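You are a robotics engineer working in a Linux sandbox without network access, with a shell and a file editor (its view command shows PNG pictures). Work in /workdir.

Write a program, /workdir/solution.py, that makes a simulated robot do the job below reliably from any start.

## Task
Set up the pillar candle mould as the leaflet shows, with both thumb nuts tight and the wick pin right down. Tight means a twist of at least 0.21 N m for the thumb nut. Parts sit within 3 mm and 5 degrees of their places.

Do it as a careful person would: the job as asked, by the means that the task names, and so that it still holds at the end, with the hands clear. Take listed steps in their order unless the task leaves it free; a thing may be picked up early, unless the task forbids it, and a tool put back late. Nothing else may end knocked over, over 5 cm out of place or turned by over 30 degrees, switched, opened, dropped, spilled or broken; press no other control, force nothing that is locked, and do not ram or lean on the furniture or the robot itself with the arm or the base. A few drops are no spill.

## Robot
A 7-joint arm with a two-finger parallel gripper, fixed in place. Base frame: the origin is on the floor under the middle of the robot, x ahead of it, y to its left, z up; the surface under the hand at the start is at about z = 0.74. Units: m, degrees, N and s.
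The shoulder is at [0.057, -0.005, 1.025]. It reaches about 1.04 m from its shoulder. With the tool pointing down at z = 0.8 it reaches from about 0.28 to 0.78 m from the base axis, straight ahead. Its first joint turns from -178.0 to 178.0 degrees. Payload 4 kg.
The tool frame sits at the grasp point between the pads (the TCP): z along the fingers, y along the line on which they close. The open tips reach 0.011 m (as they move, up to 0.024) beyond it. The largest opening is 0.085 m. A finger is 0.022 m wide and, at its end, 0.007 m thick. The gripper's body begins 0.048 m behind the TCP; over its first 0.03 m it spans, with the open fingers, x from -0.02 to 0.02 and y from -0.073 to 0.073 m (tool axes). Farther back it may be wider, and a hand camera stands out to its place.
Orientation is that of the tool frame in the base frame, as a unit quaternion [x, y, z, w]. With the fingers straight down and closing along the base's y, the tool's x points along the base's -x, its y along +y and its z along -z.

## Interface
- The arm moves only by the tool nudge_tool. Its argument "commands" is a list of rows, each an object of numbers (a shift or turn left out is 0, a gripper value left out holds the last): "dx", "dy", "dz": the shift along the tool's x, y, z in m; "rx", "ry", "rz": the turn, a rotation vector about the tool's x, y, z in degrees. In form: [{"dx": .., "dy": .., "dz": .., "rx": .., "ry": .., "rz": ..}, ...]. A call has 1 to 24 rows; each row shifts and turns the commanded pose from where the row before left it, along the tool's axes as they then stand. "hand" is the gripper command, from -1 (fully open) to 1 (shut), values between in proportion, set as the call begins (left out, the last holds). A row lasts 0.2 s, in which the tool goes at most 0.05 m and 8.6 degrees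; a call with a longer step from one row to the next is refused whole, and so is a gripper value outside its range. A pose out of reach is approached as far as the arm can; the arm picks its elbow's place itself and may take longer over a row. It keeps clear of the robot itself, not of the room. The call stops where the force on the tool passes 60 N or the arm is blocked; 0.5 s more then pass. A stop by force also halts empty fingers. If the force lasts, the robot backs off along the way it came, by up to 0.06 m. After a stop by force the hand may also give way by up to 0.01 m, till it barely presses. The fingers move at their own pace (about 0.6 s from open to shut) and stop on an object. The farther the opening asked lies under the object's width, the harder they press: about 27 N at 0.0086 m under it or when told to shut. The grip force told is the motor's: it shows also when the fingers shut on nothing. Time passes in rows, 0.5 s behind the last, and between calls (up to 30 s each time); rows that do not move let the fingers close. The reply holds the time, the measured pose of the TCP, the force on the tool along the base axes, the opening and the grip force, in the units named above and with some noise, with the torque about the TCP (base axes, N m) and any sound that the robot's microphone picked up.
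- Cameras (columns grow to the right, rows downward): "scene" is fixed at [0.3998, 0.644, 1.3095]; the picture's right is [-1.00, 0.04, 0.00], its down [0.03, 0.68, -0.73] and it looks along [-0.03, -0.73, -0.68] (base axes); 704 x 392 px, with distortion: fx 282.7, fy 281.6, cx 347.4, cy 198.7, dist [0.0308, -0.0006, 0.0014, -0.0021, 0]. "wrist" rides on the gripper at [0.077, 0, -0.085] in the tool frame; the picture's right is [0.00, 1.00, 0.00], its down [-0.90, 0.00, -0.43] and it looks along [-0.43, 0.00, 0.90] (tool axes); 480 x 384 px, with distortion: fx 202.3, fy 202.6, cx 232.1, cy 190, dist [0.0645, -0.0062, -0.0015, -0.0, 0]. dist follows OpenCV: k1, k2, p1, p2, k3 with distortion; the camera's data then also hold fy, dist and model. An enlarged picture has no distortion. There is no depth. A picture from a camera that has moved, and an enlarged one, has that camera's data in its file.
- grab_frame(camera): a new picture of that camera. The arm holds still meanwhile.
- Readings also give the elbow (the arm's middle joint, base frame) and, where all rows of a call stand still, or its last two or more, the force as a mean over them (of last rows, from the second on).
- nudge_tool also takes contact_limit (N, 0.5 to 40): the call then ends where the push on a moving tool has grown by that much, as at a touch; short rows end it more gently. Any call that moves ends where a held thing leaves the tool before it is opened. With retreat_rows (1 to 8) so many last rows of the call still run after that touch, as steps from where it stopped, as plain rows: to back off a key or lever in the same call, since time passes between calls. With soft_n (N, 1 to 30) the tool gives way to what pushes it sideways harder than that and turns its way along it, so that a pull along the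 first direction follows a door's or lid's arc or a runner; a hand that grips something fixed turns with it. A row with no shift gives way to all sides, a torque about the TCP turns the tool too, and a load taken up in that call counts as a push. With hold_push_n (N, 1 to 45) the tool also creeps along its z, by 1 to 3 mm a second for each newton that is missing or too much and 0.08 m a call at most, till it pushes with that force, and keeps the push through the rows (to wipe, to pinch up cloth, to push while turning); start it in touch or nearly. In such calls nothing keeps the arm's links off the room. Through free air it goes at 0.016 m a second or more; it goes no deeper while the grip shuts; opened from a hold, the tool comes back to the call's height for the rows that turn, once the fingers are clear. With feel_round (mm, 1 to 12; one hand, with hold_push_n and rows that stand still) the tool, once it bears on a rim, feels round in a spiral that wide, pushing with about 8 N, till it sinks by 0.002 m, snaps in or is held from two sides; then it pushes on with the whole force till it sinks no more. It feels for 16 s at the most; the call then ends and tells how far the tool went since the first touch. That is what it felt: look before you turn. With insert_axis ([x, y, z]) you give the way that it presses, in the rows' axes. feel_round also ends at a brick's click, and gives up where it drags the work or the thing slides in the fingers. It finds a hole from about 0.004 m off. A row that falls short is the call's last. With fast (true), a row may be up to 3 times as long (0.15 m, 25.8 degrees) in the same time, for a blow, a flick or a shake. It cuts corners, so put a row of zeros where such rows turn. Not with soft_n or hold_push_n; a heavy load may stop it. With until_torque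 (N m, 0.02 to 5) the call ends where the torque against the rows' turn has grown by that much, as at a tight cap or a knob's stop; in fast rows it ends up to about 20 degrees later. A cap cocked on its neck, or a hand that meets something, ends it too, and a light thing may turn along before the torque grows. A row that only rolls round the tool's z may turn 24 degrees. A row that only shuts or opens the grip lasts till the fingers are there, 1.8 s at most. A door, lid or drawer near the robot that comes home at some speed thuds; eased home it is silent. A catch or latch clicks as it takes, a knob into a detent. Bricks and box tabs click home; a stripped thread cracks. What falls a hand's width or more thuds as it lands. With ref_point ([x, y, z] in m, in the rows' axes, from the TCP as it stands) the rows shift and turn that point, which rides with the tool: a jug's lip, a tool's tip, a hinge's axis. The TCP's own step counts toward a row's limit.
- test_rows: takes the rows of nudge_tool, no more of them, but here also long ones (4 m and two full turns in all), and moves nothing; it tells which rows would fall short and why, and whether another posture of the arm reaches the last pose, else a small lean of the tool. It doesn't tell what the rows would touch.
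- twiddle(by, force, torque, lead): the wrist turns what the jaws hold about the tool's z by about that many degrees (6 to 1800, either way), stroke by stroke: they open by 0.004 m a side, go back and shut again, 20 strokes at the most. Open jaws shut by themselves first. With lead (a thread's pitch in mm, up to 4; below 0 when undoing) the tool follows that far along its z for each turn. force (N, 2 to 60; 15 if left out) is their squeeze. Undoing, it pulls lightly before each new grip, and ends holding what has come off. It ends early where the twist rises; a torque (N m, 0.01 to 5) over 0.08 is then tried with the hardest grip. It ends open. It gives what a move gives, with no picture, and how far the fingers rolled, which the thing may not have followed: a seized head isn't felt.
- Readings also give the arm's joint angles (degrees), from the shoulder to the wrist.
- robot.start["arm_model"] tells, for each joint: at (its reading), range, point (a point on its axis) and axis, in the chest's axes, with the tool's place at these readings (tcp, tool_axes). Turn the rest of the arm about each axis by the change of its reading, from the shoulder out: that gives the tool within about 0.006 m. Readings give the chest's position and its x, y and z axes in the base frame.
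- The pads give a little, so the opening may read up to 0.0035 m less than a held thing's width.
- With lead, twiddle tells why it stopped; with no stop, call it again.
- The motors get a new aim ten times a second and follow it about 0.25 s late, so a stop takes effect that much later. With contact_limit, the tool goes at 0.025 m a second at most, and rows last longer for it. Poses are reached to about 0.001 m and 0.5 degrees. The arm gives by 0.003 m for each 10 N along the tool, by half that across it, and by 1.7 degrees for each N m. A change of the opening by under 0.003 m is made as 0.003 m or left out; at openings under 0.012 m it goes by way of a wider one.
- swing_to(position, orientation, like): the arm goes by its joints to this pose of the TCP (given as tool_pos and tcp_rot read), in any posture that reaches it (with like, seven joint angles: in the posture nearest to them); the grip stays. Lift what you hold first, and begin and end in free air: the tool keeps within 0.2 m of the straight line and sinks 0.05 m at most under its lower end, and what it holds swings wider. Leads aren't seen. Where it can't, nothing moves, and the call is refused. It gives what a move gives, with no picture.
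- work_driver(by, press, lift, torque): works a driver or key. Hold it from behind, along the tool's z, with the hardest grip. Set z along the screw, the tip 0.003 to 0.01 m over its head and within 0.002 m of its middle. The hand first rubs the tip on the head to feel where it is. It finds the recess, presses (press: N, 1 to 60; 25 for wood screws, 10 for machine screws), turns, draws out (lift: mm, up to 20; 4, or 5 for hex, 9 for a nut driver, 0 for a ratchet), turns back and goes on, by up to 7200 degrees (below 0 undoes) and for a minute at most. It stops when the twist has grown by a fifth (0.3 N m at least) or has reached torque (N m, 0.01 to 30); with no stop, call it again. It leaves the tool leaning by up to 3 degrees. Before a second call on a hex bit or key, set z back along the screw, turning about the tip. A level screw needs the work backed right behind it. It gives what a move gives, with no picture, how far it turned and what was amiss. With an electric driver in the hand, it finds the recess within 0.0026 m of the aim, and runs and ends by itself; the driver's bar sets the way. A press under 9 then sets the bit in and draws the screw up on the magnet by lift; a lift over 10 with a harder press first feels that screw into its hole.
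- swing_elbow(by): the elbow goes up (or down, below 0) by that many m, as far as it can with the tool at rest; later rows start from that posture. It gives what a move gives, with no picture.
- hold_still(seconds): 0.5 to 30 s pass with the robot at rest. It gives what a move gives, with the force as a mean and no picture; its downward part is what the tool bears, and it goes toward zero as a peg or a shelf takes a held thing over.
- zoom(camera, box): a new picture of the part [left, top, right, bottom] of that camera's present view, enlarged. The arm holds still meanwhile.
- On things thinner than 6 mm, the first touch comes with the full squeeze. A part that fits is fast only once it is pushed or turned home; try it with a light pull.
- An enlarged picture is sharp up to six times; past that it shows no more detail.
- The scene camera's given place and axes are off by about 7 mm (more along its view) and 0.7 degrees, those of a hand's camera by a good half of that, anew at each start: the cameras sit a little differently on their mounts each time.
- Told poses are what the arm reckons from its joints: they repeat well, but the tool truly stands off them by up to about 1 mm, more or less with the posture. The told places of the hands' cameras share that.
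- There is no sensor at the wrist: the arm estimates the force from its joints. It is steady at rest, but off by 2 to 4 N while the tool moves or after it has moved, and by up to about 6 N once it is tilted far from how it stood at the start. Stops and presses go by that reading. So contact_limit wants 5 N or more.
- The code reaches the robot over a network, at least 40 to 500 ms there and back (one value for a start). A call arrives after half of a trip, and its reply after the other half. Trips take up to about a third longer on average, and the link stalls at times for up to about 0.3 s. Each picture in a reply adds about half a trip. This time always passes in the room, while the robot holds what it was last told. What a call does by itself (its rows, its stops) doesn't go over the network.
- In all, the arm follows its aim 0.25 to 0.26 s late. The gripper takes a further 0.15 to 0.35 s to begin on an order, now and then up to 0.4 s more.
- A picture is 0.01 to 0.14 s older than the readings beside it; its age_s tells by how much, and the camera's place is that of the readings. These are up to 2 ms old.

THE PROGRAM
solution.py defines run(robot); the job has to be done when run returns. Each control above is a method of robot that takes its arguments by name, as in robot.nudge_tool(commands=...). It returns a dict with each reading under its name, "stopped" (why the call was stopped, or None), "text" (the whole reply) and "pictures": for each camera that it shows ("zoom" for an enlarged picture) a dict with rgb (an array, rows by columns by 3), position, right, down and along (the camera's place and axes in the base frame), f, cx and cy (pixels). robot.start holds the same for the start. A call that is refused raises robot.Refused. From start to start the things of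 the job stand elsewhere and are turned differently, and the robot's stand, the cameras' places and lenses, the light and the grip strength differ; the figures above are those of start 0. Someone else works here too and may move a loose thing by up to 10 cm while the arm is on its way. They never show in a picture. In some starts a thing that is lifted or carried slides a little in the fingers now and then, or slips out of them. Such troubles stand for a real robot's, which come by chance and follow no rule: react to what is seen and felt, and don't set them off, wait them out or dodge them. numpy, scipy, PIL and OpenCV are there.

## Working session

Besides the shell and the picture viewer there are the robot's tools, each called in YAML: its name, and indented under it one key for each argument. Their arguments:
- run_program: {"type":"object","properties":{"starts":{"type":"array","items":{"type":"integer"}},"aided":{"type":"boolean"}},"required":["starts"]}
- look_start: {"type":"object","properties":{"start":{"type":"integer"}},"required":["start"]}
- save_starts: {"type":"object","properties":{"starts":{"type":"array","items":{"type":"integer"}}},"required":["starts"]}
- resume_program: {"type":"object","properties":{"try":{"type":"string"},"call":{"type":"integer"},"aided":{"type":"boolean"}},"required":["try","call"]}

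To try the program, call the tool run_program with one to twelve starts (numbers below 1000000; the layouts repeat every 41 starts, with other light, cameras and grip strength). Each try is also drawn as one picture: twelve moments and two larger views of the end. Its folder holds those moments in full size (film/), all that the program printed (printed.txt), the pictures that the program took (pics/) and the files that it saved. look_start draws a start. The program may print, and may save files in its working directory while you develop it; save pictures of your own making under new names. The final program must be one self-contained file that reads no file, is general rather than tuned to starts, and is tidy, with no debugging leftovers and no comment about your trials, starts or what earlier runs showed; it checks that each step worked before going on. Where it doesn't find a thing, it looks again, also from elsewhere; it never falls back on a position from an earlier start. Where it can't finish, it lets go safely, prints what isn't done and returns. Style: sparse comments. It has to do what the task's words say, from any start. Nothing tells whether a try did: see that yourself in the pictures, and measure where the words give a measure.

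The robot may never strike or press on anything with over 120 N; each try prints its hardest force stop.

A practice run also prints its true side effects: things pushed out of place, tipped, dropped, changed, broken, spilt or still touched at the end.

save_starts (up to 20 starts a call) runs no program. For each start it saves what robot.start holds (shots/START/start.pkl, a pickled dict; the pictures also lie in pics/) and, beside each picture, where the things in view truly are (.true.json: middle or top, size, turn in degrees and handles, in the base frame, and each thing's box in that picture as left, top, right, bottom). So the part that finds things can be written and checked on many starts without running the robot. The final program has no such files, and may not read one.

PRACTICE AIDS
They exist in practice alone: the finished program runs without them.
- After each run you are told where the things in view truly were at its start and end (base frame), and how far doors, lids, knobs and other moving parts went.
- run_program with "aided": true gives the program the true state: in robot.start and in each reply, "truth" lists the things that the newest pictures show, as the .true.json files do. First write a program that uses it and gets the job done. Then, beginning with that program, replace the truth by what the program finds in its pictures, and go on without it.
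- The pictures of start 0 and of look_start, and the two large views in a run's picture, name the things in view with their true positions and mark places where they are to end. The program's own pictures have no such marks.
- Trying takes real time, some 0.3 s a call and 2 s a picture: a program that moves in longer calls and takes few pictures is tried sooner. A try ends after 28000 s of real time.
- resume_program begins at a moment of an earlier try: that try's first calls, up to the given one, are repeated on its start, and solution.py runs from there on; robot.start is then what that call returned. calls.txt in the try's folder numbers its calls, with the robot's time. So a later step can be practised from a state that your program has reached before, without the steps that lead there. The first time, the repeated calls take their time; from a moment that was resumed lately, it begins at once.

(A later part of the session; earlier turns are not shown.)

```bash
cd /workdir && cat src/50_plan.py src/55_bench.py src/58_arm.py
```

```text
CARRY = TABLE + 0.158
REACH = 0.727


class Grasp:
    """The tool's pose in the part's axes; the lowest corner of the fingertips is at the height of spot."""

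    def __init__(self, spot, yaw, tilt, width, play, depth, cost=0.0):
        self.width, self.open = width, min(width + play, FULL_OPENING)
        self.tilt, self.cost = tilt, cost + abs(tilt) / 8
        slant = np.radians(abs(tilt))
        lift = depth * np.cos(slant) + 0.011 * np.sin(slant)
        self.tool = (shift(*spot) @ shift(z=lift) @ turn('z', yaw) @ turn('x', 180) @ turn('y', tilt)
                     @ shift(z=depth - tip_reach(width)))


def grasps(shape):
    tilts = (0, -10, 10, -20, 20, -30, 30, -40, 40)
    if shape is HALF:
        return [Grasp((0.0258 * np.cos(np.radians(a)), 0.0258 * np.sin(np.radians(a)), 0.058), a + side, tilt, 0.005, 0.017, 0.01,
                      abs(abs(a) - 45) / 10) for a in (-65, -55, -45, -35, -15, 15, 35, 45, 55, 65) for side in (-90, 90) for tilt in tilts]
    if shape is CLIP:
        return [Grasp((0, y, z), side, tilt, 0.018, 0.014, depth, cost) for side in (-90, 90) for tilt in tilts + (-5, 5, -15, 15)
                for y, z, depth, cost in ((0.003, 0.044, 0.008, 0), (0.0075, 0.048, 0.005, 4))]
    if shape is BRIDGE:
        return ([Grasp((0, 0, 0.0025), 0, tilt, 0.022, 0.014, 0.004) for tilt in tilts[:5]]
                + [Grasp((0, 0, 0.0128), yaw, tilt, 0.016, 0.014, 0.004, 4) for yaw in range(0, 180, 30) for tilt in tilts[:5]])
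    if shape is FOOT:
        return [Grasp((0, 0, 0.0178), yaw, tilt, 0.065, 0.014, 0.004) for yaw in (-50, -35, -20, 20, 35, 50) for tilt in tilts[:7]]
    low, width, depth = {PLUG: (0.012, 0.048, 0.004), COLLAR: (0.0085, 0.057, 0.006), NUT: (0.005, 0.029, 0.006),
                         PIN: (0.111, 0.018, 0.008)}[shape]
    return [Grasp((0, 0, low), 0, tilt, width, 0.014, depth) for tilt in tilts]


def twins(shape, pose):
    """The poses in which a part looks and fits the same."""
    return [pose @ turn('z', a) for a in np.arange(0, 360, shape.period or 15)]


def overbend(tool):
    """How far the wrist would be bent too far; a rolled hand draws the elbow aside, which bends it more."""
    return norm(bend(tool)) + abs(roll(tool)) / 16 - 112


def pulled_in(tool):
    """The pose moved towards the robot and straightened, if need be, till the arm reaches it."""
    arm = wrist(tool) - SHOULDER
    allowed = np.sqrt(max(REACH ** 2 - arm[2] ** 2, 0.01))
    tool = shift(*(arm[:2] * min(0.0, allowed / norm(arm[:2]) - 1))) @ tool
    excess = overbend(tool)
    if excess > 0:
        tool[:3, :3] = Rotation.from_rotvec(-0.7 * excess * bend(tool) / norm(bend(tool)), degrees=True).as_matrix() @ tool[:3, :3]
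    return tool


def climb(tool, bottom):
    """Poses up from the tool's, till a point now at height bottom clears everything on the table."""
    rise = max(CARRY - bottom, 0.01)
    return [pulled_in(raised(tool, h)) for h in np.linspace(0, rise, int(rise / 0.02) + 2)[1:]]


def lowest(shape, pose):
    return apply(pose, shape.skin())[:, 2].min()


def gap(solids, cloud):
    """The least distance between posed shapes and a cloud of points."""
    least = 0.05
    for shape, pose in solids:
        local = apply(inv(pose), cloud)
        extent = shape.skin()
        local = local[((local > extent.min(0) - 0.02) & (local < extent.max(0) + 0.02)).all(1)]
        least = min(least, shape.distance(local).min(initial=1))
    return least


def posture_cost(tool, spare=1):
    """What a pose costs the arm; spare scales the reserve that is kept from the arm's limits."""
    if (stretch(tool) > REACH - 0.005 * spare or abs(roll(tool)) > 155 - 5 * spare or overbend(tool) > -2 * spare
            or norm(wrist(tool)[:2] - SHOULDER[:2]) < 0.2):
        return np.inf
    return 100 * max(0.0, stretch(tool) - 0.68) + max(0.0, abs(roll(tool)) - 100) / 25


def access_cost(shape, pose, grasp, cloud, lift, spare=1):
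    """What it costs to come from above to a part with this grasp and to leave again; inf if that can't be done.

    The part has to go straight up by lift before it is free; with a lift of 0 it is left where it is.
    """
    tool = pose @ grasp.tool
    cost = max(posture_cost(tool, spare), posture_cost(raised(tool, lift), spare))
    if not np.isfinite(cost):
        return cost
    hands = [draw_hand(opening) for opening in (grasp.width, grasp.open)]
    if min(lowest(part, tool) for part in hands + [FITTINGS]) < TABLE + 0.0015 * spare:
        return np.inf
    near = cloud[norm(cloud[:, :2] - tool[:2, 3]) < 0.25]
    way = climb(tool, lowest(shape, pose) if lift else lowest(hands[1], tool))
    room = min(gap([(hands[0], tool)], near), *(gap([(hands[1], T), (FITTINGS, T)], near) for T in [tool] + way))
    swept = gap([(shape, T @ inv(grasp.tool)) for T in way if lift and apart(T, tool) + angle_between(T, tool) * MM > MM], cloud)
    if room < 0.0015 * spare or swept < 0.003 * spare:
        return np.inf
    return cost + max(0.0, 0.008 - room) * 600


def best_access(shape, poses, grasp, cloud, lift, limit=np.inf, spare=1):
    """The cheapest of the poses to take or leave a part in with this grasp, as (cost, pose)."""
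    best = limit, None
    for bound, pose in sorted(((posture_cost(T @ grasp.tool, spare), T) for T in poses), key=lambda entry: entry[0]):
        if bound >= best[0]:
            break
        cost = access_cost(shape, pose, grasp, cloud, lift, spare)
        if cost < best[0]:
            best = cost, pose
    return best


def plan_touch(shape, pose, choices, cloud):
    """The best of the grasps for a part that stays in its place, made out for that very pose."""
    best = np.inf, None
    for grasp in sorted(choices, key=lambda g: g.cost):
        cost, twin = best_access(shape, twins(shape, pose), grasp, cloud, 0, best[0] - grasp.cost, 0.5)
        if twin is not None:
            grasp.tool = inv(pose) @ twin @ grasp.tool
            best = cost + grasp.cost, grasp
    if best[1] is None:
        raise Trouble(f'the hand cannot get at the {shape.name}')
    return best[1]


def plan_transfer(shape, start, goals, cloud, lifts):
    """The best grasp to bring a part to one of the goals, with the twins of start and goal that it is meant for."""
    best = np.inf, None
    for grasp in sorted(grasps(shape), key=lambda g: g.cost):
        taking, source = best_access(shape, twins(shape, start), grasp, cloud, lifts[0], best[0] - grasp.cost)
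        if source is not None:
            leaving, goal = best_access(shape, goals, grasp, cloud, lifts[1], best[0] - grasp.cost - taking)
            if goal is not None:
                best = grasp.cost + taking + leaving, (grasp, source, goal)
    note('plan', shape.name, best[0])  #DEV
    return best[1]
class Setback(Exception):
    """A step went wrong and can be tried again."""


class Trouble(Exception):
    """The job cannot go on."""


class Thing:
    """A part. Its seat is where it is fitted, in the foot's axes; a lost part keeps its last known pose."""

    def __init__(self, shape):
        self.shape, self.pose, self.seat = shape, None, None
        self.lost, self.finished = True, False

    def skin(self):
        return apply(self.pose, self.shape.skin())


class Bench:
    """What is known of the things on the table."""

    def __init__(self):
        self.things = [Thing(shape) for shape in (FOOT, PLUG, COLLAR, NUT, NUT, BLOCK, PIN, CLIP, CLIP, BRIDGE, HALF, HALF)]
        self.foot = self.things[0]
        self.leaflet = Thing(LEAFLET)
        self.ground = None

    def known(self, without=None):
        return [t for t in self.things if t is not without and not t.lost and (t.seat is None or not self.foot.lost)]

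    def fitted(self, shape=None):
        return [t for t in self.things if t.seat is not None and shape in (None, t.shape)]

    def loose(self, shape):
        return [t for t in self.things if t.seat is None and t.shape is shape]

    def around(self, thing):
        return [(t.shape, t.pose) for t in self.known(thing) if apart(t.pose, thing.pose) < 0.2]

    def cloud(self, without):
        return np.vstack([t.skin() for t in self.known(without) + [self.leaflet]])

    def put(self, thing, pose):
        """Notes where a thing is; what is fitted to the foot goes with it."""
        if thing is self.foot and thing.pose is not None:
            pose = min(twins(FOOT, pose), key=lambda T: angle_between(T, thing.pose))
            for part in self.fitted():
                part.pose = pose @ inv(thing.pose) @ part.pose
        thing.pose, thing.lost = pose, False

    def taken(self, shape, pose):
        """Whether a known thing fills the room that a part would have at this pose."""
        skin = apply(pose, shape.skin())
        return any(gap([(t.shape, t.pose)], skin) < -0.003 or norm(t.skin().mean(0) - skin.mean(0)) < 0.012
                   for t in self.known())

    def free_spots(self, thing):
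        """Clear places, among the places where parts have lain, that the arm reaches well; the best first."""
        hull = cv2.convexHull(self.ground)
        xs, ys = (np.arange(a, b, 0.02) for a, b in zip(self.ground.min(0), self.ground.max(0)))
        grid = np.array([p for p in itertools.product(xs, ys) if cv2.pointPolygonTest(hull, tuple(map(float, p)), True) > 0])
        room = cKDTree(self.cloud(thing)[:, :2]).query(grid)[0]
        merit = np.minimum(room, 0.1) - 0.3 * np.maximum(abs(norm(grid - SHOULDER[:2]) - 0.5) - 0.06, 0)
        spots = []
        for _ in range(3):
            spots.append(grid[merit.argmax()])
            merit[norm(grid - spots[-1]) < 0.06] = -np.inf
        return spots


class Arm:
    """Moves the tool to absolute poses, and keeps the newest readings and what the hand holds.

    The robot takes steps from its commanded pose and does not tell it, so aim keeps an estimate of that pose.
    """

    def __init__(self, robot):
        self.robot = robot
        self.held = self.grasp = None
        self.read(robot.start)
        self.aim, self.samples = self.pose.copy(), 1

    def read(self, reply):
        self.pose = shift(*reply['tool_pos'])
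        self.pose[:3, :3] = Rotation.from_quat(reply['tcp_rot']).as_matrix()
        self.opening = reply['gripper_width']
        self.force = np.array(reply['force'])  #DEV
        self.joints = reply['joint angles']
        if self.held:
            self.held.pose = self.pose @ inv(self.grasp.tool)
        return reply

    def call(self, name, **options):
        """Runs a control after which the commanded pose is not known."""
        reply = self.read(getattr(self.robot, name)(**options))
        self.aim, self.samples = self.pose.copy(), 1
        return reply

    def side(self):
        return 1 if self.joints[6] > 0 else -1

    def path(self, start, goal, step, swing=8.4):
        """Poses along a straight line, rolling the way round that the last joint allows."""
        first = roll(start)
        if abs(first) > 120 and first * self.joints[6] < 0:
            first -= 360 * np.sign(first)
        spin = roll(goal) - first + azimuth(wrist(goal)) - azimuth(wrist(start))
        if angle_between(start, goal) < 30 and abs(spin) > 180:
            spin = wrap(spin)
        rest = Rotation.from_matrix((turn('z', spin) @ start)[:3, :3].T @ goal[:3, :3]).as_rotvec()
        way = goal[:3, 3] - start[:3, 3]
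        count = int(max(1, np.ceil(norm(way) / step), np.ceil((abs(spin) + np.degrees(norm(rest))) / swing)))
        poses = []
        for part in np.arange(1, count + 1) / count:
            T = turn('z', spin * part) @ start @ twists(np.r_[0, 0, 0, rest * part])[0]
            T[:3, 3] = start[:3, 3] + way * part
            poses.append(T)
        return poses

    def row(self, goal):
        """The step from the aim to a pose, rounded as the robot rounds it."""
        step = untwist(inv(self.aim) @ goal)
        step, spin = step[:3].round(4), np.degrees(step[3:]).round(2)
        self.aim = self.aim @ twists(np.r_[step, np.radians(spin)])[0]
        return dict(zip(('dx', 'dy', 'dz', 'rx', 'ry', 'rz'), np.r_[step, spin].tolist()))

    def follow(self, poses, **options):
        """Runs through the poses; returns why it stopped, or None."""
        for first in range(0, len(poses), 24):
            rows = [self.row(T) for T in poses[first:first + 24]]
            reply = self.read(self.robot.nudge_tool(commands=rows, **options))
            miss, stopped = untwist(inv(self.aim) @ self.pose), reply['stopped']
            if not stopped and (OUT_OF_REACH in reply['text'] or not options and (norm(miss[:3]) > 0.008 or norm(miss[3:]) > 0.05)):
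                stopped = OUT_OF_REACH
            if stopped or 'hold_push_n' in options:
                self.aim, self.samples = self.pose.copy(), 1
            elif not options and first + 24 >= len(poses):
                self.samples = min(self.samples + 1, 6)
                self.aim = self.aim @ twists(miss / self.samples)[0]
            if self.held and self.opening < self.grasp.width / 2:
                self.held.lost, name, self.held = True, self.held.shape.name, None
                raise Setback(f'the {name} slipped out of the fingers')
            if stopped:
                note('stopped', stopped[:60], self.force)  #DEV
                return stopped
        return None

    def move(self, *goals, step=0.048, **options):
        poses = []
        for goal in goals:
            poses += self.path(poses[-1] if poses else self.aim, goal, step)
        return self.follow(poses, **options)

    def bottom(self, tool):
        """The lowest point of the hand and its load with the tool at this pose."""
        load = [lowest(self.held.shape, tool @ inv(self.grasp.tool))] if self.held else []
        return min([lowest(draw_hand(self.opening), tool), lowest(FITTINGS, tool)] + load)

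    def aloft(self, tool):
        return raised(tool, max(0.0, CARRY - self.bottom(tool)))

    def ascent(self, tool):
        bottom = self.bottom(tool)
        return climb(tool, bottom) if bottom < CARRY - 0.004 else []

    def route(self, goal):
        corners = [self.aim] + self.ascent(self.aim) + self.ascent(goal)[::-1] + [goal]
        return [pulled_in(T) for a, b in zip(corners, corners[1:]) for T in self.path(a, b, 0.04, 7.5)]

    def travel(self, goal):
        """Goes to a pose by way of a height that clears everything on the table."""
        stopped = self.move(*self.route(goal))
        if stopped == OUT_OF_REACH:
            self.rise(0.06)
            self.unfold(pulled_in(raised(self.aloft(goal), 0.06)))
            stopped = self.move(*self.route(goal))
        if stopped:
            raise Setback(f'the arm was stopped on its way: {stopped}')

    def rise(self, beyond=0.0):
        self.move(*self.ascent(self.aim), step=0.021)
        if beyond:
            self.move(pulled_in(raised(self.aim, beyond)))

    def grip(self, opening):
        self.read(self.robot.nudge_tool(commands=[{}], hand=float(np.clip(1 - 2 * opening / FULL_OPENING, -1, 1))))

    def release(self):
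        self.held = None
        self.grip(self.grasp.open)

    def unfold(self, goal):
        """Swings to a pose with the elbow on top."""
        posture = [azimuth(wrist(goal)), 20, 0, 80, 0, 80, roll(goal)]
        self.call('swing_to', position=goal[:3, 3].tolist(), like=[float(q) for q in posture],
                  orientation=Rotation.from_matrix(goal[:3, :3]).as_quat().tolist())
```

```bash
cd /workdir && cat src/60_eyes.py
```

```text
AREA = (0.2, -0.42), (0.98, 0.62)
IN_BLOCK = shift(z=0.0062)
MATCH = 0.52
IN_VIEW = 50


class Eyes:
    """Finds and measures things with the wrist camera."""

    def __init__(self, robot, arm, bench):
        self.robot, self.arm, self.bench = robot, arm, bench
        self.lens = robot.start['pictures']['wrist']
        self.mount = np.zeros(6)
        self.camera = inv(arm.pose) @ View(self.lens, arm.pose, FULL_OPENING, self.mount).told

    def zoom(self, box):
        picture = self.robot.zoom(camera='wrist', box=[int(round(v)) for v in box])['pictures']['zoom']
        return View(picture, self.arm.pose, self.arm.opening, self.mount)

    def look(self, points, margin=0.005):
        """An enlarged picture of the points."""
        d = apply(inv(self.arm.pose @ self.camera @ twists(self.mount)[0]), points)
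        d[:, 2] = np.maximum(d[:, 2], 0.02)
        x = d[:, :2] / d[:, 2:]
        x = x * (1 + self.lens['dist'][0] * np.minimum((x * x).sum(1, keepdims=True), 3))
        size = np.array(self.lens['rgb'].shape[1::-1])
        pixels = np.clip(x * self.lens['f'] + [self.lens['cx'], self.lens['cy']], 0, size)
        extent = np.ptp(pixels, axis=0) + 2 * margin * self.lens['f'] / np.median(d[:, 2])
        half = size * np.clip((extent / size).max(), 1 / 6, 0.9) / 2
        middle = np.clip((pixels.min(0) + pixels.max(0)) / 2, half, size - half)
        return self.zoom(np.r_[middle - half, middle + half])

    def fit(self, thing, span, views=None):
        views, pivot = views or [self.look(thing.skin(), (span[0] + 2) * MM)], None
        if not thing.shape.period:
            span = (*span[:5], 0)
        if thing.shape is PIN:
            span, pivot = (*span[:3], 3, 3, 0), thing.pose @ shift(z=0.12)
        fit = Fit(thing.shape, thing.pose, views, span, self.bench.around(thing), pivot)
        show(fit, 'see')  #DEV
        return fit

    def fit_held(self, span, views):
        """Fits the held part about the pads; the axes are those of the tool without its tilt."""
        arm, thing = self.arm, self.arm.held
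        pivot = arm.pose @ shift(z=tip_reach(arm.opening) - 0.008) @ turn('y', -arm.grasp.tilt)
        dent = max(0.0, 1 - (arm.opening + MM) / arm.grasp.width) if thing.shape is PLUG else 0.0
        squash = np.diag([1 + dent / 4, 1 - dent, 1, 1])
        fit = Fit(thing.shape, thing.pose @ squash, views, span, self.bench.around(thing), pivot)
        show(fit, 'held')  #DEV
        fit.pose = fit.pose @ inv(squash)
        return fit

    def sight(self, thing, tool):
        """How many of a thing's edge points the camera would see with the tool at this pose."""
        camera = tool @ self.camera
        picture = dict(self.lens, **dict(zip(('right', 'down', 'along', 'position'), camera[:3].T)))
        view = View(picture, tool, self.arm.opening, self.mount)
        return len(visible_edges(thing.shape, thing.pose, view, self.bench.around(thing))[0])

    def face(self, thing):
        """Goes to where the camera sees most of a thing."""
        tools = [self.vantage(thing.pose[:3, 3], side, 0.18, back) for side in range(-135, 136, 45) for back in (0, 0.05)]
        self.arm.travel(max(tools, key=lambda T: np.log(self.sight(thing, T) + 1) - abs(roll(T) - roll(self.arm.pose)) / 900))

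    def measure(self, thing, span):
        """Takes a thing's pose from a new picture, or finds that it is no longer there."""
        fit = self.fit(thing, span)
        if fit.quality < MATCH:
            thing.lost = True
            raise Setback(f'the {thing.shape.name} is not where it was')
        self.bench.put(thing, fit.pose)

    def glance(self, thing, span):
        """Measures a thing if it is in view."""
        if self.sight(thing, self.arm.pose) >= IN_VIEW:
            self.measure(thing, span)

    def inspect(self, thing, span):
        """Measures a thing, from elsewhere if it is not in view."""
        if self.sight(thing, self.arm.pose) < IN_VIEW:
            self.face(thing)
        self.measure(thing, span)

    def vantage(self, point, side, height, back=0.0):
        """A tool pose from which the camera looks down at a point, leaning outwards if that is far."""
        for slant in range(0, 50, 5):
            tool = self.arm.aloft(shift(*point[:2], TABLE) @ turn('z', azimuth(point)) @ turn('y', -slant) @ turn('z', side)
                                  @ shift(back - 0.06, 0, height) @ turn('x', 180))
            if stretch(tool) < REACH - 0.01:
                break
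        return pulled_in(tool)

    def wide_views(self):
        return [self.zoom((0, 10, 256, 215)), self.zoom((224, 10, 480, 215))]

    def sweep(self, radius, side):
        views = []
        for angle in side * np.arange(-42, 43, 14.0) + 12 - 6 * side:
            spot = SHOULDER[:2] + radius * np.array([np.cos(np.radians(angle)), np.sin(np.radians(angle))])
            self.arm.travel(pulled_in(self.arm.aloft(hand_down((*spot, TABLE + 0.28), angle + 90 * side))))
            views += self.wide_views()
        return views

    def circle(self, point):
        views = []
        for side in self.arm.side() * np.array([100, 0, -100]):
            self.arm.travel(self.vantage(point, side, 0.26, 0.03))
            views += self.wide_views()
        return views

    def recognise(self, thing, plan):
        """Takes the best match for a lost thing in a plan of the table, if there is one."""
        shape, best = thing.shape, 0
        if shape is PIN:
            block = self.bench.loose(BLOCK)[0]
            guesses = [] if block.lost else [(1, block.pose @ IN_BLOCK)]
        else:
            guesses = [(score, T) for score, T in plan.candidates(shape, 4) if score > 0.1 and not self.bench.taken(shape, T)]
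        found = None
        for score, guess in guesses:
            views = [v for v in plan.views if v.shows(v.project(apply(guess, shape.face)), -10).any()]
            others = [(t.shape, t.pose) for t in self.bench.known() if apart(t.pose, guess) < 0.2]
            span = (1, 1, 0, 3, 3, 0) if shape is PIN else (5, 5, 0, 0, 0, 10 if shape.period else 0)
            fit = Fit(shape, guess, views, span, others)
            note('match', shape.name, score, fit.quality, fit.pose)  #DEV
            if fit.quality > MATCH and score * fit.quality > best:
                best, found = score * fit.quality, fit.pose
        if found is not None:
            thing.seat, thing.finished = None, False
            self.bench.put(thing, found)

    def recognise_all(self, views, area):
        plan = Plan(views, *area)
        for thing in self.bench.things:
            if thing.lost:
                self.recognise(thing, plan)
        return not any(thing.lost for thing in self.bench.things)

    def calibrate_on(self, foot):
        views = []
        for side, height, back in ((140, 0.2, 0.04), (70, 0.25, -0.02), (0, 0.19, 0), (-70, 0.19, 0.06), (-140, 0.23, 0))[::self.arm.side()]:
            self.arm.travel(self.vantage(foot[:3, 3], side, height, back))
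            views.append(self.look(apply(foot, FOOT.skin())))
        mount, foot, quality = calibrate(foot, views, self.mount)
        note('calibration', mount * 1000, quality, foot)  #DEV
        if quality > 0.7:
            self.mount = mount
            self.bench.put(self.bench.foot, foot)

    def survey(self):
        """Finds the foot, corrects the camera's mount on it, and finds the parts."""
        side = self.arm.side()
        self.arm.unfold(hand_down((0.5, 0.1 - 0.35 * side, TABLE + 0.28), 60 * side))
        for radius in (0.58, 0.45, 0.66):
            views = self.sweep(radius, side)
            if self.bench.foot.lost:
                self.calibrate_on(Plan(views, *AREA).candidates(FOOT, 1)[0][1])
            for view in views:
                view.mount(self.mount)
            if not self.bench.foot.lost and self.recognise_all(views, AREA):
                self.bench.leaflet.pose = Plan(views, *AREA).leaflet()
                self.bench.ground = np.float32([t.pose[:2, 3] for t in self.bench.things])
                return
            side = -side
        raise Trouble('not found: ' + ', '.join(t.shape.name for t in self.bench.things if t.lost))

    def find_lost(self):
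        """Looks for what is lost: at its last place, round that, then all over the table."""
        thing = next(t for t in self.bench.things if t.lost)
        self.face(thing)
        fit = self.fit(thing, (6, 6, 0, 0, 0, 6))
        if fit.quality > MATCH + 0.08:
            self.bench.put(thing, fit.pose)
            return
        if thing.shape is PIN:
            self.bench.loose(BLOCK)[0].lost = True
        point = thing.pose[:3, 3]
        if self.recognise_all(self.circle(point), (point[:2] - 0.22, point[:2] + 0.22)):
            return
        for radius in (0.58, 0.45):
            if self.recognise_all(self.sweep(radius, self.arm.side()), AREA):
                return
        raise Trouble('not found: ' + ', '.join(t.shape.name for t in self.bench.things if t.lost))
```

```bash
cd /workdir && cat src/70_job.py; ls src dev
```

```text
# Where each part goes, in the foot's axes (a nut: where its thread starts), in the leaflet's order.
SEATS = {
    PLUG: [shift(z=0.016)],
    HALF: [turn('z', a) @ shift(x=-0.0002, z=0.020) for a in (0, 180)],
    CLIP: [turn('z', a) @ shift(y=0.0402, z=0.016) for a in (0, 180)],
    COLLAR: [shift(z=0.0928)],
    BRIDGE: [shift(z=0.1137)],
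    NUT: [shift(x=x, z=0.133) for x in (-0.06, 0.06)],
    PIN: [shift(z=0.0263)],
}
# How far over its seat a part first meets the work, and which fitted part it has to be lined up with.
ENTRY = {PLUG: 0.0105, HALF: 0.080, CLIP: 0.084, COLLAR: 0.0072, BRIDGE: 0.0263, NUT: 0.007, PIN: 0.1094}
GUIDE = {CLIP: HALF, COLLAR: HALF, PIN: BRIDGE}
PROBES = (0, 0), (1.1, 0), (-1.1, 0), (0, 1.4), (0, -1.4)
BRIDGE_TOP = 0.1257
PITCH = 1.25
TORQUES = 0.29, 0.29, 0.25, 0.225
SLACK = 0.0018
STUD_REACH = 0.698


def stud_reach(foot):
    return max(norm((foot @ seat)[:2, 3] - SHOULDER[:2]) for seat in SEATS[NUT])


def lift_of(thing):
    """How far a part has to go straight up before it is free."""
    if thing.pose[2, 3] > TABLE + 0.012:
        return ENTRY[thing.shape] + 0.003
    return 0.038 if thing.shape is PIN else 0.01


class Job:
    def __init__(self, robot):
        self.robot, self.arm, self.bench = robot, Arm(robot), Bench()
        self.eyes = Eyes(robot, self.arm, self.bench)
        self.foot = self.bench.foot

    # Taking and leaving

    def reach_for(self, thing, grasp, level=None):
        """Brings the open fingers round a part, looking on the way whether it is still there."""
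        arm, eyes = self.arm, self.eyes
        arm.rise()
        arm.grip(grasp.open)
        arm.travel(pulled_in(arm.aloft(thing.pose @ grasp.tool)))
        eyes.glance(thing, (6, 6, 0, 0, 0, 6))
        tool = thing.pose @ grasp.tool
        hover = (level or thing.skin()[:, 2].max()) + 0.008 - arm.bottom(tool)
        arm.move(*[T for T in arm.ascent(tool)[::-1] if T[2, 3] > tool[2, 3] + hover], pulled_in(raised(tool, hover)))
        eyes.glance(thing, (3, 3, 0, 0, 0, 3))
        tool = thing.pose @ grasp.tool
        arm.move(pulled_in(raised(tool, hover - 0.005)))
        arm.move(raised(tool, 0.0008), step=0.003, contact_limit=8)
        note('down', arm.pose[:3, 3] - tool[:3, 3], arm.force)  #DEV
        if norm(arm.pose[:3, 3] - tool[:3, 3]) > 0.003:
            raise Setback(f'the fingers did not get round the {thing.shape.name}')

    def take_hold(self, thing, grasp, level=None):
        arm = self.arm
        self.reach_for(thing, grasp, level)
        arm.grasp = copy.copy(grasp)
        arm.grip(0)
        note('grip', arm.opening, arm.force)  #DEV
        if abs(arm.opening - grasp.width) > 0.0045:
            thing.lost = True
            arm.release()
            raise Setback(f'the fingers missed the {thing.shape.name}')
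        arm.held, arm.grasp.tool = thing, inv(thing.pose) @ arm.pose

    def note_hold(self, fit):
        arm = self.arm
        if fit.quality < 0.4:
            raise Setback(f'the {fit.shape.name} has turned in the fingers')
        arm.held.pose, arm.grasp.tool = fit.pose, inv(fit.pose) @ arm.pose

    def measure_hold(self):
        """Finds how the part lies in the fingers. One picture tells its depth poorly, so sinking is tried first."""
        views = [self.eyes.look(self.arm.held.skin(), 0.01)]
        sunk, turned = (self.eyes.fit_held(span, views) for span in ((0, 0.6, 4, 0.7, 1.2, 1.5), (7, 0.5, 10, 1, 20, 1)))
        self.note_hold(turned if turned.quality > sunk.quality + 0.1 else sunk)

    def table_poses(self, thing):
        return [shift(*spot, TABLE) @ turn('z', a) for spot in self.bench.free_spots(thing) for a in range(0, 360, 30)]

    def set_down(self):
        """Stands the held part on a clear place, if possible so that it can be fitted from there."""
        arm, thing = self.arm, self.arm.held
        cloud = self.bench.cloud(thing)
        options = sorted(((access_cost(thing.shape, T, arm.grasp, cloud, 0.01, 0.5), T) for T in self.table_poses(thing)),
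                         key=lambda option: option[0])
        poses = [T for cost, T in options if cost < np.inf]
        if not poses:
            raise Trouble(f'there is no room to set the {thing.shape.name} down')
        pose = next((T for T in poses[:12] if self.plan_fitting(thing, T)), poses[0])
        arm.travel(raised(pose, 0.015) @ arm.grasp.tool)
        self.measure_hold()
        arm.move(raised(pose, 0.008) @ arm.grasp.tool)
        arm.move(raised(pose, -0.004) @ arm.grasp.tool, step=0.002, contact_limit=6)
        arm.release()
        thing.pose = pose
        arm.rise()

    def pick(self, thing, plan):
        arm = self.arm
        grasp, thing.pose, _ = plan
        self.take_hold(thing, grasp)
        sway = 2 if thing.shape is PIN else 0
        self.note_hold(self.eyes.fit_held((2, 2, 0, sway, sway, 4), [self.eyes.look(thing.skin(), 0.01)]))
        arm.move(raised(arm.aim, lift_of(thing)), step=0.01)

    def move_aside(self, things):
        """Stands the first of the things that can be gripped on a clear place."""
        for thing in things:
            if thing.shape in (FOOT, BLOCK, PIN) or thing.seat is not None:
                continue
            plan = plan_transfer(thing.shape, thing.pose, self.table_poses(thing), self.bench.cloud(thing), (lift_of(thing), 0.01))
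            if plan:
                self.pick(thing, plan)
                self.set_down()
                return
        raise Trouble(f'the {things[0].shape.name} cannot be gripped where it is')

    def plan_slide(self):
        """The least shift of the foot that lets the hand stand over both studs, and the things in its way."""
        foot = self.foot
        others = [(t, t.skin()) for t in self.bench.known(foot) + [self.bench.leaflet] if t.seat is None]
        options = []
        for dx, dy, a in itertools.product(np.arange(-0.12, 0.02, 0.004), np.arange(-0.04, 0.041, 0.01), range(-20, 21, 5)):
            way = apply(turn('z', azimuth(foot.pose[:3, 3])), np.array([dx, dy, 0]))
            goal = shift(*way) @ foot.pose @ turn('z', a)
            if stud_reach(goal) < STUD_REACH - 0.005:
                options.append((norm(way) + abs(a) * MM + (norm(way) > 0.042), goal))
        best = np.inf, None, None
        for cost, goal in sorted(options, key=lambda option: option[0]):
            if cost < best[0]:
                blocking = [t for t, skin in others if gap([(FOOT, goal)], skin) < 0.008]
                cost += sum(np.inf if t.shape in (BLOCK, PIN, LEAFLET) else 0.03 for t in blocking)
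                best = min(best, (cost, goal, blocking), key=lambda option: option[0])
        if best[1] is None:
            raise Trouble('the foot is out of reach and there is no room to slide it')
        note('slide foot', best[1][:3, 3] - foot.pose[:3, 3], heading(inv(foot.pose) @ best[1]), [t.shape.name for t in best[2]])  #DEV
        return best[1:]

    def bring_foot_in(self):
        arm, foot = self.arm, self.foot
        goal, blocking = self.plan_slide()
        if blocking:
            self.move_aside(blocking)
            return
        studs = foot.skin()[foot.skin()[:, 2] > TABLE + 0.03]
        self.take_hold(foot, plan_touch(FOOT, foot.pose, grasps(FOOT), np.vstack([self.bench.cloud(foot), studs])), TABLE + 0.026)
        way = goal[:3, 3] - foot.pose[:3, 3]
        arm.move(shift(*way / (norm(way) + MM) * 0.002) @ goal @ inv(foot.pose) @ arm.pose, step=0.002, contact_limit=30)
        arm.move(arm.pose)
        arm.release()
        arm.rise()
        self.eyes.inspect(foot, (6, 6, 0, 0, 0, 4))

    # Fitting

    def free_seats(self, shape):
        return [S for S in SEATS[shape]
                if not any(apart(S, t.seat) < 0.01 and (shape is not HALF or angle_between(S, t.seat) < 90)
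                           for t in self.bench.fitted(shape))]

    def target(self, shape, seat):
        """A seat's pose, shifted to meet the parts that guide to it as they really stand."""
        goal = self.foot.pose @ seat
        mouth = raised(goal, ENTRY[shape])[:3, 3]
        offsets = [apply(t.pose @ inv(self.foot.pose @ t.seat), mouth) - mouth
                   for t in self.bench.fitted(GUIDE.get(shape, FOOT))]
        return shift(*np.mean(offsets, 0)[:2]) @ goal if offsets else goal

    def measure_work(self, shape):
        self.eyes.measure(self.foot, (4, 4, 1, 0, 0, 2))
        guides = self.bench.fitted(GUIDE.get(shape, FOOT))
        if guides:
            points = np.vstack([t.skin() for t in guides])
            views = [self.eyes.look(points[points[:, 2] > points[:, 2].max() - 0.012])]
            for guide in guides:
                guide.pose = self.foot.pose @ guide.seat
            for guide in guides:
                fit = self.eyes.fit(guide, (1.5, 1.5, 0, 0, 0, 2), views)
                if fit.quality > MATCH:
                    guide.pose = fit.pose

    def push_home(self, goal, height):
        """Lowers the held part into its seat from a height, trying a little to each side where it catches."""
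        arm, shape = self.arm, self.arm.held.shape
        mouth = height
        for x, y in PROBES:
            tool = goal @ shift(x * MM, y * MM) @ arm.grasp.tool
            arm.move(raised(tool, height + 0.003), step=0.004)
            for force in (7, 16):
                arm.move(raised(tool, -0.003), step=0.002, contact_limit=force)
                height = arm.pose[2, 3] - tool[2, 3]
                note('in', x, y, force, inv(goal)[:3, :3] @ (arm.pose[:3, 3] - tool[:3, 3]), arm.force)  #DEV
                if height < (0.0028 if shape in (PLUG, PIN) else 0.0018):
                    return True
                if height > mouth - 0.004 or shape is PLUG:
                    break
            arm.move(raised(tool, height + 0.003), step=0.004)
        return False

    def lower_half(self, goal):
        """Takes a half down beside the plug and the other half, then in."""
        aside = goal @ shift(x=0.0027) @ self.arm.grasp.tool
        self.arm.move(raised(aside, ENTRY[HALF] + 0.003))
        return not self.arm.move(raised(aside, 0.013), step=0.004, contact_limit=8) and self.push_home(goal, 0.006)

    def insert(self, thing, seat):
        arm, shape = self.arm, thing.shape
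        for _ in range(2):
            self.measure_hold()
            self.measure_work(shape)
            if access_cost(shape, self.foot.pose @ seat, arm.grasp, self.bench.cloud(thing), ENTRY[shape] + 0.003, 0) == np.inf:
                return False
            over = raised(self.target(shape, seat), ENTRY[shape] + 0.009) @ arm.grasp.tool
            arm.move(*[T for T in arm.ascent(over)[::-1] if T[2, 3] < arm.aim[2, 3] + 0.005], pulled_in(over))
            self.measure_hold()
            goal = self.target(shape, seat)
            if self.lower_half(goal) if shape is HALF else self.push_home(goal, ENTRY[shape]):
                return True
            arm.move(raised(arm.aim, over[2, 3] - 0.006 - arm.aim[2, 3]), step=0.004)
            arm.rise()
        return False

    def check_seat(self, thing, seat):
        """Looks whether a part that was let go sits in its place."""
        thing.pose = self.foot.pose @ seat
        thing.seat = seat
        self.eyes.inspect(thing, (3, 3, 0, 0, 0, 4))
        note('seated', thing.shape.name, inv(self.foot.pose @ seat) @ thing.pose)  #DEV
        if apart(thing.pose, self.foot.pose @ seat) > 0.004:
            thing.seat = None
            raise Setback(f'the {thing.shape.name} is not in its seat')

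    def seat_poses(self, shape):
        return [T for S in self.free_seats(shape) for T in twins(shape, self.foot.pose @ S)]

    def plan_fitting(self, thing, pose):
        shape = thing.shape
        return plan_transfer(shape, pose, self.seat_poses(shape), self.bench.cloud(thing), (lift_of(thing), ENTRY[shape] + 0.003))

    def fetch(self, shape):
        """Picks up a part so that it can be fitted, or else makes that easier."""
        things = sorted(self.bench.loose(shape), key=lambda t: -apart(t.pose, shift(*SHOULDER)))
        for thing in things:
            plan = self.plan_fitting(thing, thing.pose)
            if plan:
                self.pick(thing, plan)
                return
        self.move_aside(things + sorted(self.bench.known(), key=lambda t: apart(t.pose, things[0].pose))[1:4])

    def fit_held(self):
        arm, thing, shape = self.arm, self.arm.held, self.arm.held.shape
        _, goal = best_access(shape, self.seat_poses(shape), arm.grasp, self.bench.cloud(thing), ENTRY[shape] + 0.003, spare=0.6)
        if goal is None:
            self.set_down()
            return
        seat = inv(self.foot.pose) @ goal
        arm.travel(pulled_in(arm.aloft(goal @ arm.grasp.tool)))
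        if not self.insert(thing, seat):
            self.set_down()
            raise Setback(f'the {shape.name} does not go into its seat')
        if shape is NUT and lean(arm.pose) < 2:
            arm.held, thing.seat = None, seat
            return
        arm.release()
        arm.move(pulled_in(raised(arm.aim, 0.04)), step=0.01)
        self.check_seat(thing, seat)

    # Finishing a fitted part

    def press(self, thing):
        """Presses on the top of the plug or the pin with the fingertips, which also tells how high it stands."""
        arm, shape = self.arm, thing.shape
        top = np.array([0, 0, shape.levels[-1]])
        home = self.foot.pose @ thing.seat
        home[:2, 3] = apply(thing.pose, top)[:2]
        opening = 0.02 if shape is PLUG else 0.0
        tool = home @ plan_touch(shape, home, [Grasp(top, 0, tilt, opening, 0, 0) for tilt in (0, -8, 8, -16, 16)],
                                 self.bench.cloud(thing)).tool
        arm.travel(raised(tool, 0.016))
        arm.grip(opening)
        arm.move(raised(tool, 0.008))
        for options in ({'contact_limit': 25}, {'contact_limit': 40}, {'hold_push_n': 45}):
            if 'contact_limit' in options:
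                arm.move(raised(tool, -0.016), step=0.001, **options)
            else:
                arm.follow([arm.aim] * 12, **options)
            proud = arm.pose[2, 3] - tool[2, 3]
            note('pressed', proud * 1000, arm.force)  #DEV
            arm.move(raised(tool, max(proud, 0) + 0.002), step=0.004)
            if proud < -0.0004:
                break
        arm.move(raised(tool, 0.016))
        if proud > 0.001:
            raise Setback(f'the {shape.name} is not right down')

    def misfit(self, thing):
        """Looks from above how far a fitted part is shifted or turned, as a share of what is allowed."""
        thing.pose = self.foot.pose @ thing.seat
        self.eyes.inspect(thing, (3, 3, 0, 0, 0, 7))
        error = inv(self.foot.pose @ thing.seat) @ thing.pose
        note('misfit', thing.shape.name, error)  #DEV
        return max(norm(error[:2, 3]) / 0.003, abs(heading(error)) / 5)

    def view_work(self):
        side = np.clip(roll(self.arm.pose), -130, 130)
        self.arm.travel(self.eyes.vantage(self.foot.pose[:3, 3], side, 0.18))
        self.eyes.measure(self.foot, (4, 4, 1, 0, 0, 2))

    def square(self, thing):
        """Sets a half or a clip right in its place, where it has some play."""
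        arm = self.arm
        for limit in (0.45, 0.6, 0.9):
            self.view_work()
            if self.misfit(thing) < limit:
                return
            grasp = plan_touch(thing.shape, thing.pose, grasps(thing.shape), self.bench.cloud(thing))
            self.take_hold(thing, grasp)
            goal = self.foot.pose @ thing.seat @ grasp.tool
            arm.move(raised(goal, arm.pose[2, 3] - goal[2, 3]), step=0.001, contact_limit=10)
            arm.release()
            thing.pose = self.foot.pose @ thing.seat
        self.view_work()
        if self.misfit(thing) > 1:
            print(f'A {thing.shape.name} stays askew.')

    def slack(self, nut):
        """How far a nut stands over the bridge."""
        return nut.pose[2, 3] - self.foot.pose[2, 3] - BRIDGE_TOP

    def twiddle(self, nut, **options):
        arm = self.arm
        if apart(arm.pose, nut.pose) > 0.003 or arm.pose[2, 3] > nut.pose[2, 3] + 0.033 or lean(arm.pose) > 2:
            self.reach_for(nut, plan_touch(NUT, nut.pose, grasps(NUT)[:1], self.bench.cloud(nut)))
        reply = arm.call('twiddle', lead=PITCH, **options)
        nut.pose = raised(nut.pose, -min(reply['fingers rolled'] / 360 * PITCH * MM, self.slack(nut)))
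        self.eyes.measure(nut, (2, 2, 5, 0, 0, 0))
        note('twiddle', options, reply['stopped'], reply['fingers rolled'], reply['strokes'], 'slack', self.slack(nut) * 1000, arm.pose[:3, 3] - nut.pose[:3, 3])  #DEV
        return reply

    def run_down(self, nut):
        """Spins a nut down to just over the bridge, which would rock on the collar if one side were pressed."""
        left = (nut.seat[2, 3] - BRIDGE_TOP) / MM / PITCH * 360
        for _ in range(8):
            reply = self.twiddle(nut, by=min(1800, left, max(60, (self.slack(nut) / MM + 1) / PITCH * 360)))
            left -= reply['fingers rolled']
            if left < 30 or reply['stopped'] or self.slack(nut) < 0:
                if self.slack(nut) < SLACK:
                    return
                left = (self.slack(nut) / MM - 0.8) / PITCH * 360
        raise Trouble('a thumb nut does not run down its stud')

    def tighten(self, nut):
        for torque in TORQUES:
            if 'torque asked for' in (self.twiddle(nut, by=720, torque=torque)['stopped'] or ''):
                break
        else:
            raise Trouble('a thumb nut does not get tight')
        if self.slack(nut) > SLACK + 0.0007:
            raise Trouble('a thumb nut is stuck short of the bridge')

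    # The whole

    def next_step(self):
        """Does the next thing that is due; tells if there was one."""
        bench = self.bench
        high_nuts = [t for t in bench.fitted(NUT) if not t.finished and self.slack(t) > SLACK]
        if bench.ground is None:
            self.eyes.survey()
        elif any(t.lost for t in bench.things):
            self.eyes.find_lost()
        elif stud_reach(self.foot.pose) > STUD_REACH and not bench.fitted() and not self.arm.held:
            self.bring_foot_in()
        elif high_nuts:
            self.run_down(high_nuts[0])
        else:
            return self.follow_leaflet()
        return True

    def follow_leaflet(self):
        finish = {PLUG: self.press, HALF: self.square, CLIP: self.square, NUT: self.tighten, PIN: self.press}
        held = self.arm.held
        for shape in SEATS:
            due = [t for t in self.bench.fitted(shape) if shape in finish and not t.finished]
            if held and held.shape is shape:
                self.fit_held()
            elif held and (due or self.bench.loose(shape)):
                self.set_down()
            elif self.bench.loose(shape):
                self.fetch(shape)
            elif due:
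                thing = min(due, key=lambda t: apart(t.pose, self.arm.pose))
                finish[shape](thing)
                thing.finished = True
            else:
                continue
            return True
        return False

    def assemble(self):
        for _ in range(90):
            checkpoint(self)  #DEV
            try:
                if not self.next_step():
                    return
            except Setback as setback:
                print(f'Trying again: {setback}.')
                note('SETBACK', setback)  #DEV
        raise Trouble('too many setbacks')

    def withdraw(self):
        if self.arm.held:
            self.set_down()
        self.arm.rise(0.06)


def run(robot):
    job = Job(robot)
    restore(job)  #DEV
    try:
        job.assemble()
        print('The mould is set up.')
    except Trouble as trouble:
        print(f'Stopped: {trouble}.')
    job.withdraw()
dev:
base.py
cal0.py
calls.py
det.py
dims.py
ef.py
ft.py
hooks.py
lay.py
m0.png
m12.png
m18.png
m6.png
meas.py
mm.py
mont.py
mosaic.py
mount0.npy
mount0b.npy
quant.py
quant2.py
replay.py
rp.py
t1.py
t2.py
t3.py
t4.py
t_leaf.py
t_plan.py
t_survey.py
tune.py
v.png
wrap.py
x_fing.py

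src:
10_geom.py
20_parts.py
30_vision.py
50_plan.py
55_bench.py
58_arm.py
60_eyes.py
70_job.py
```

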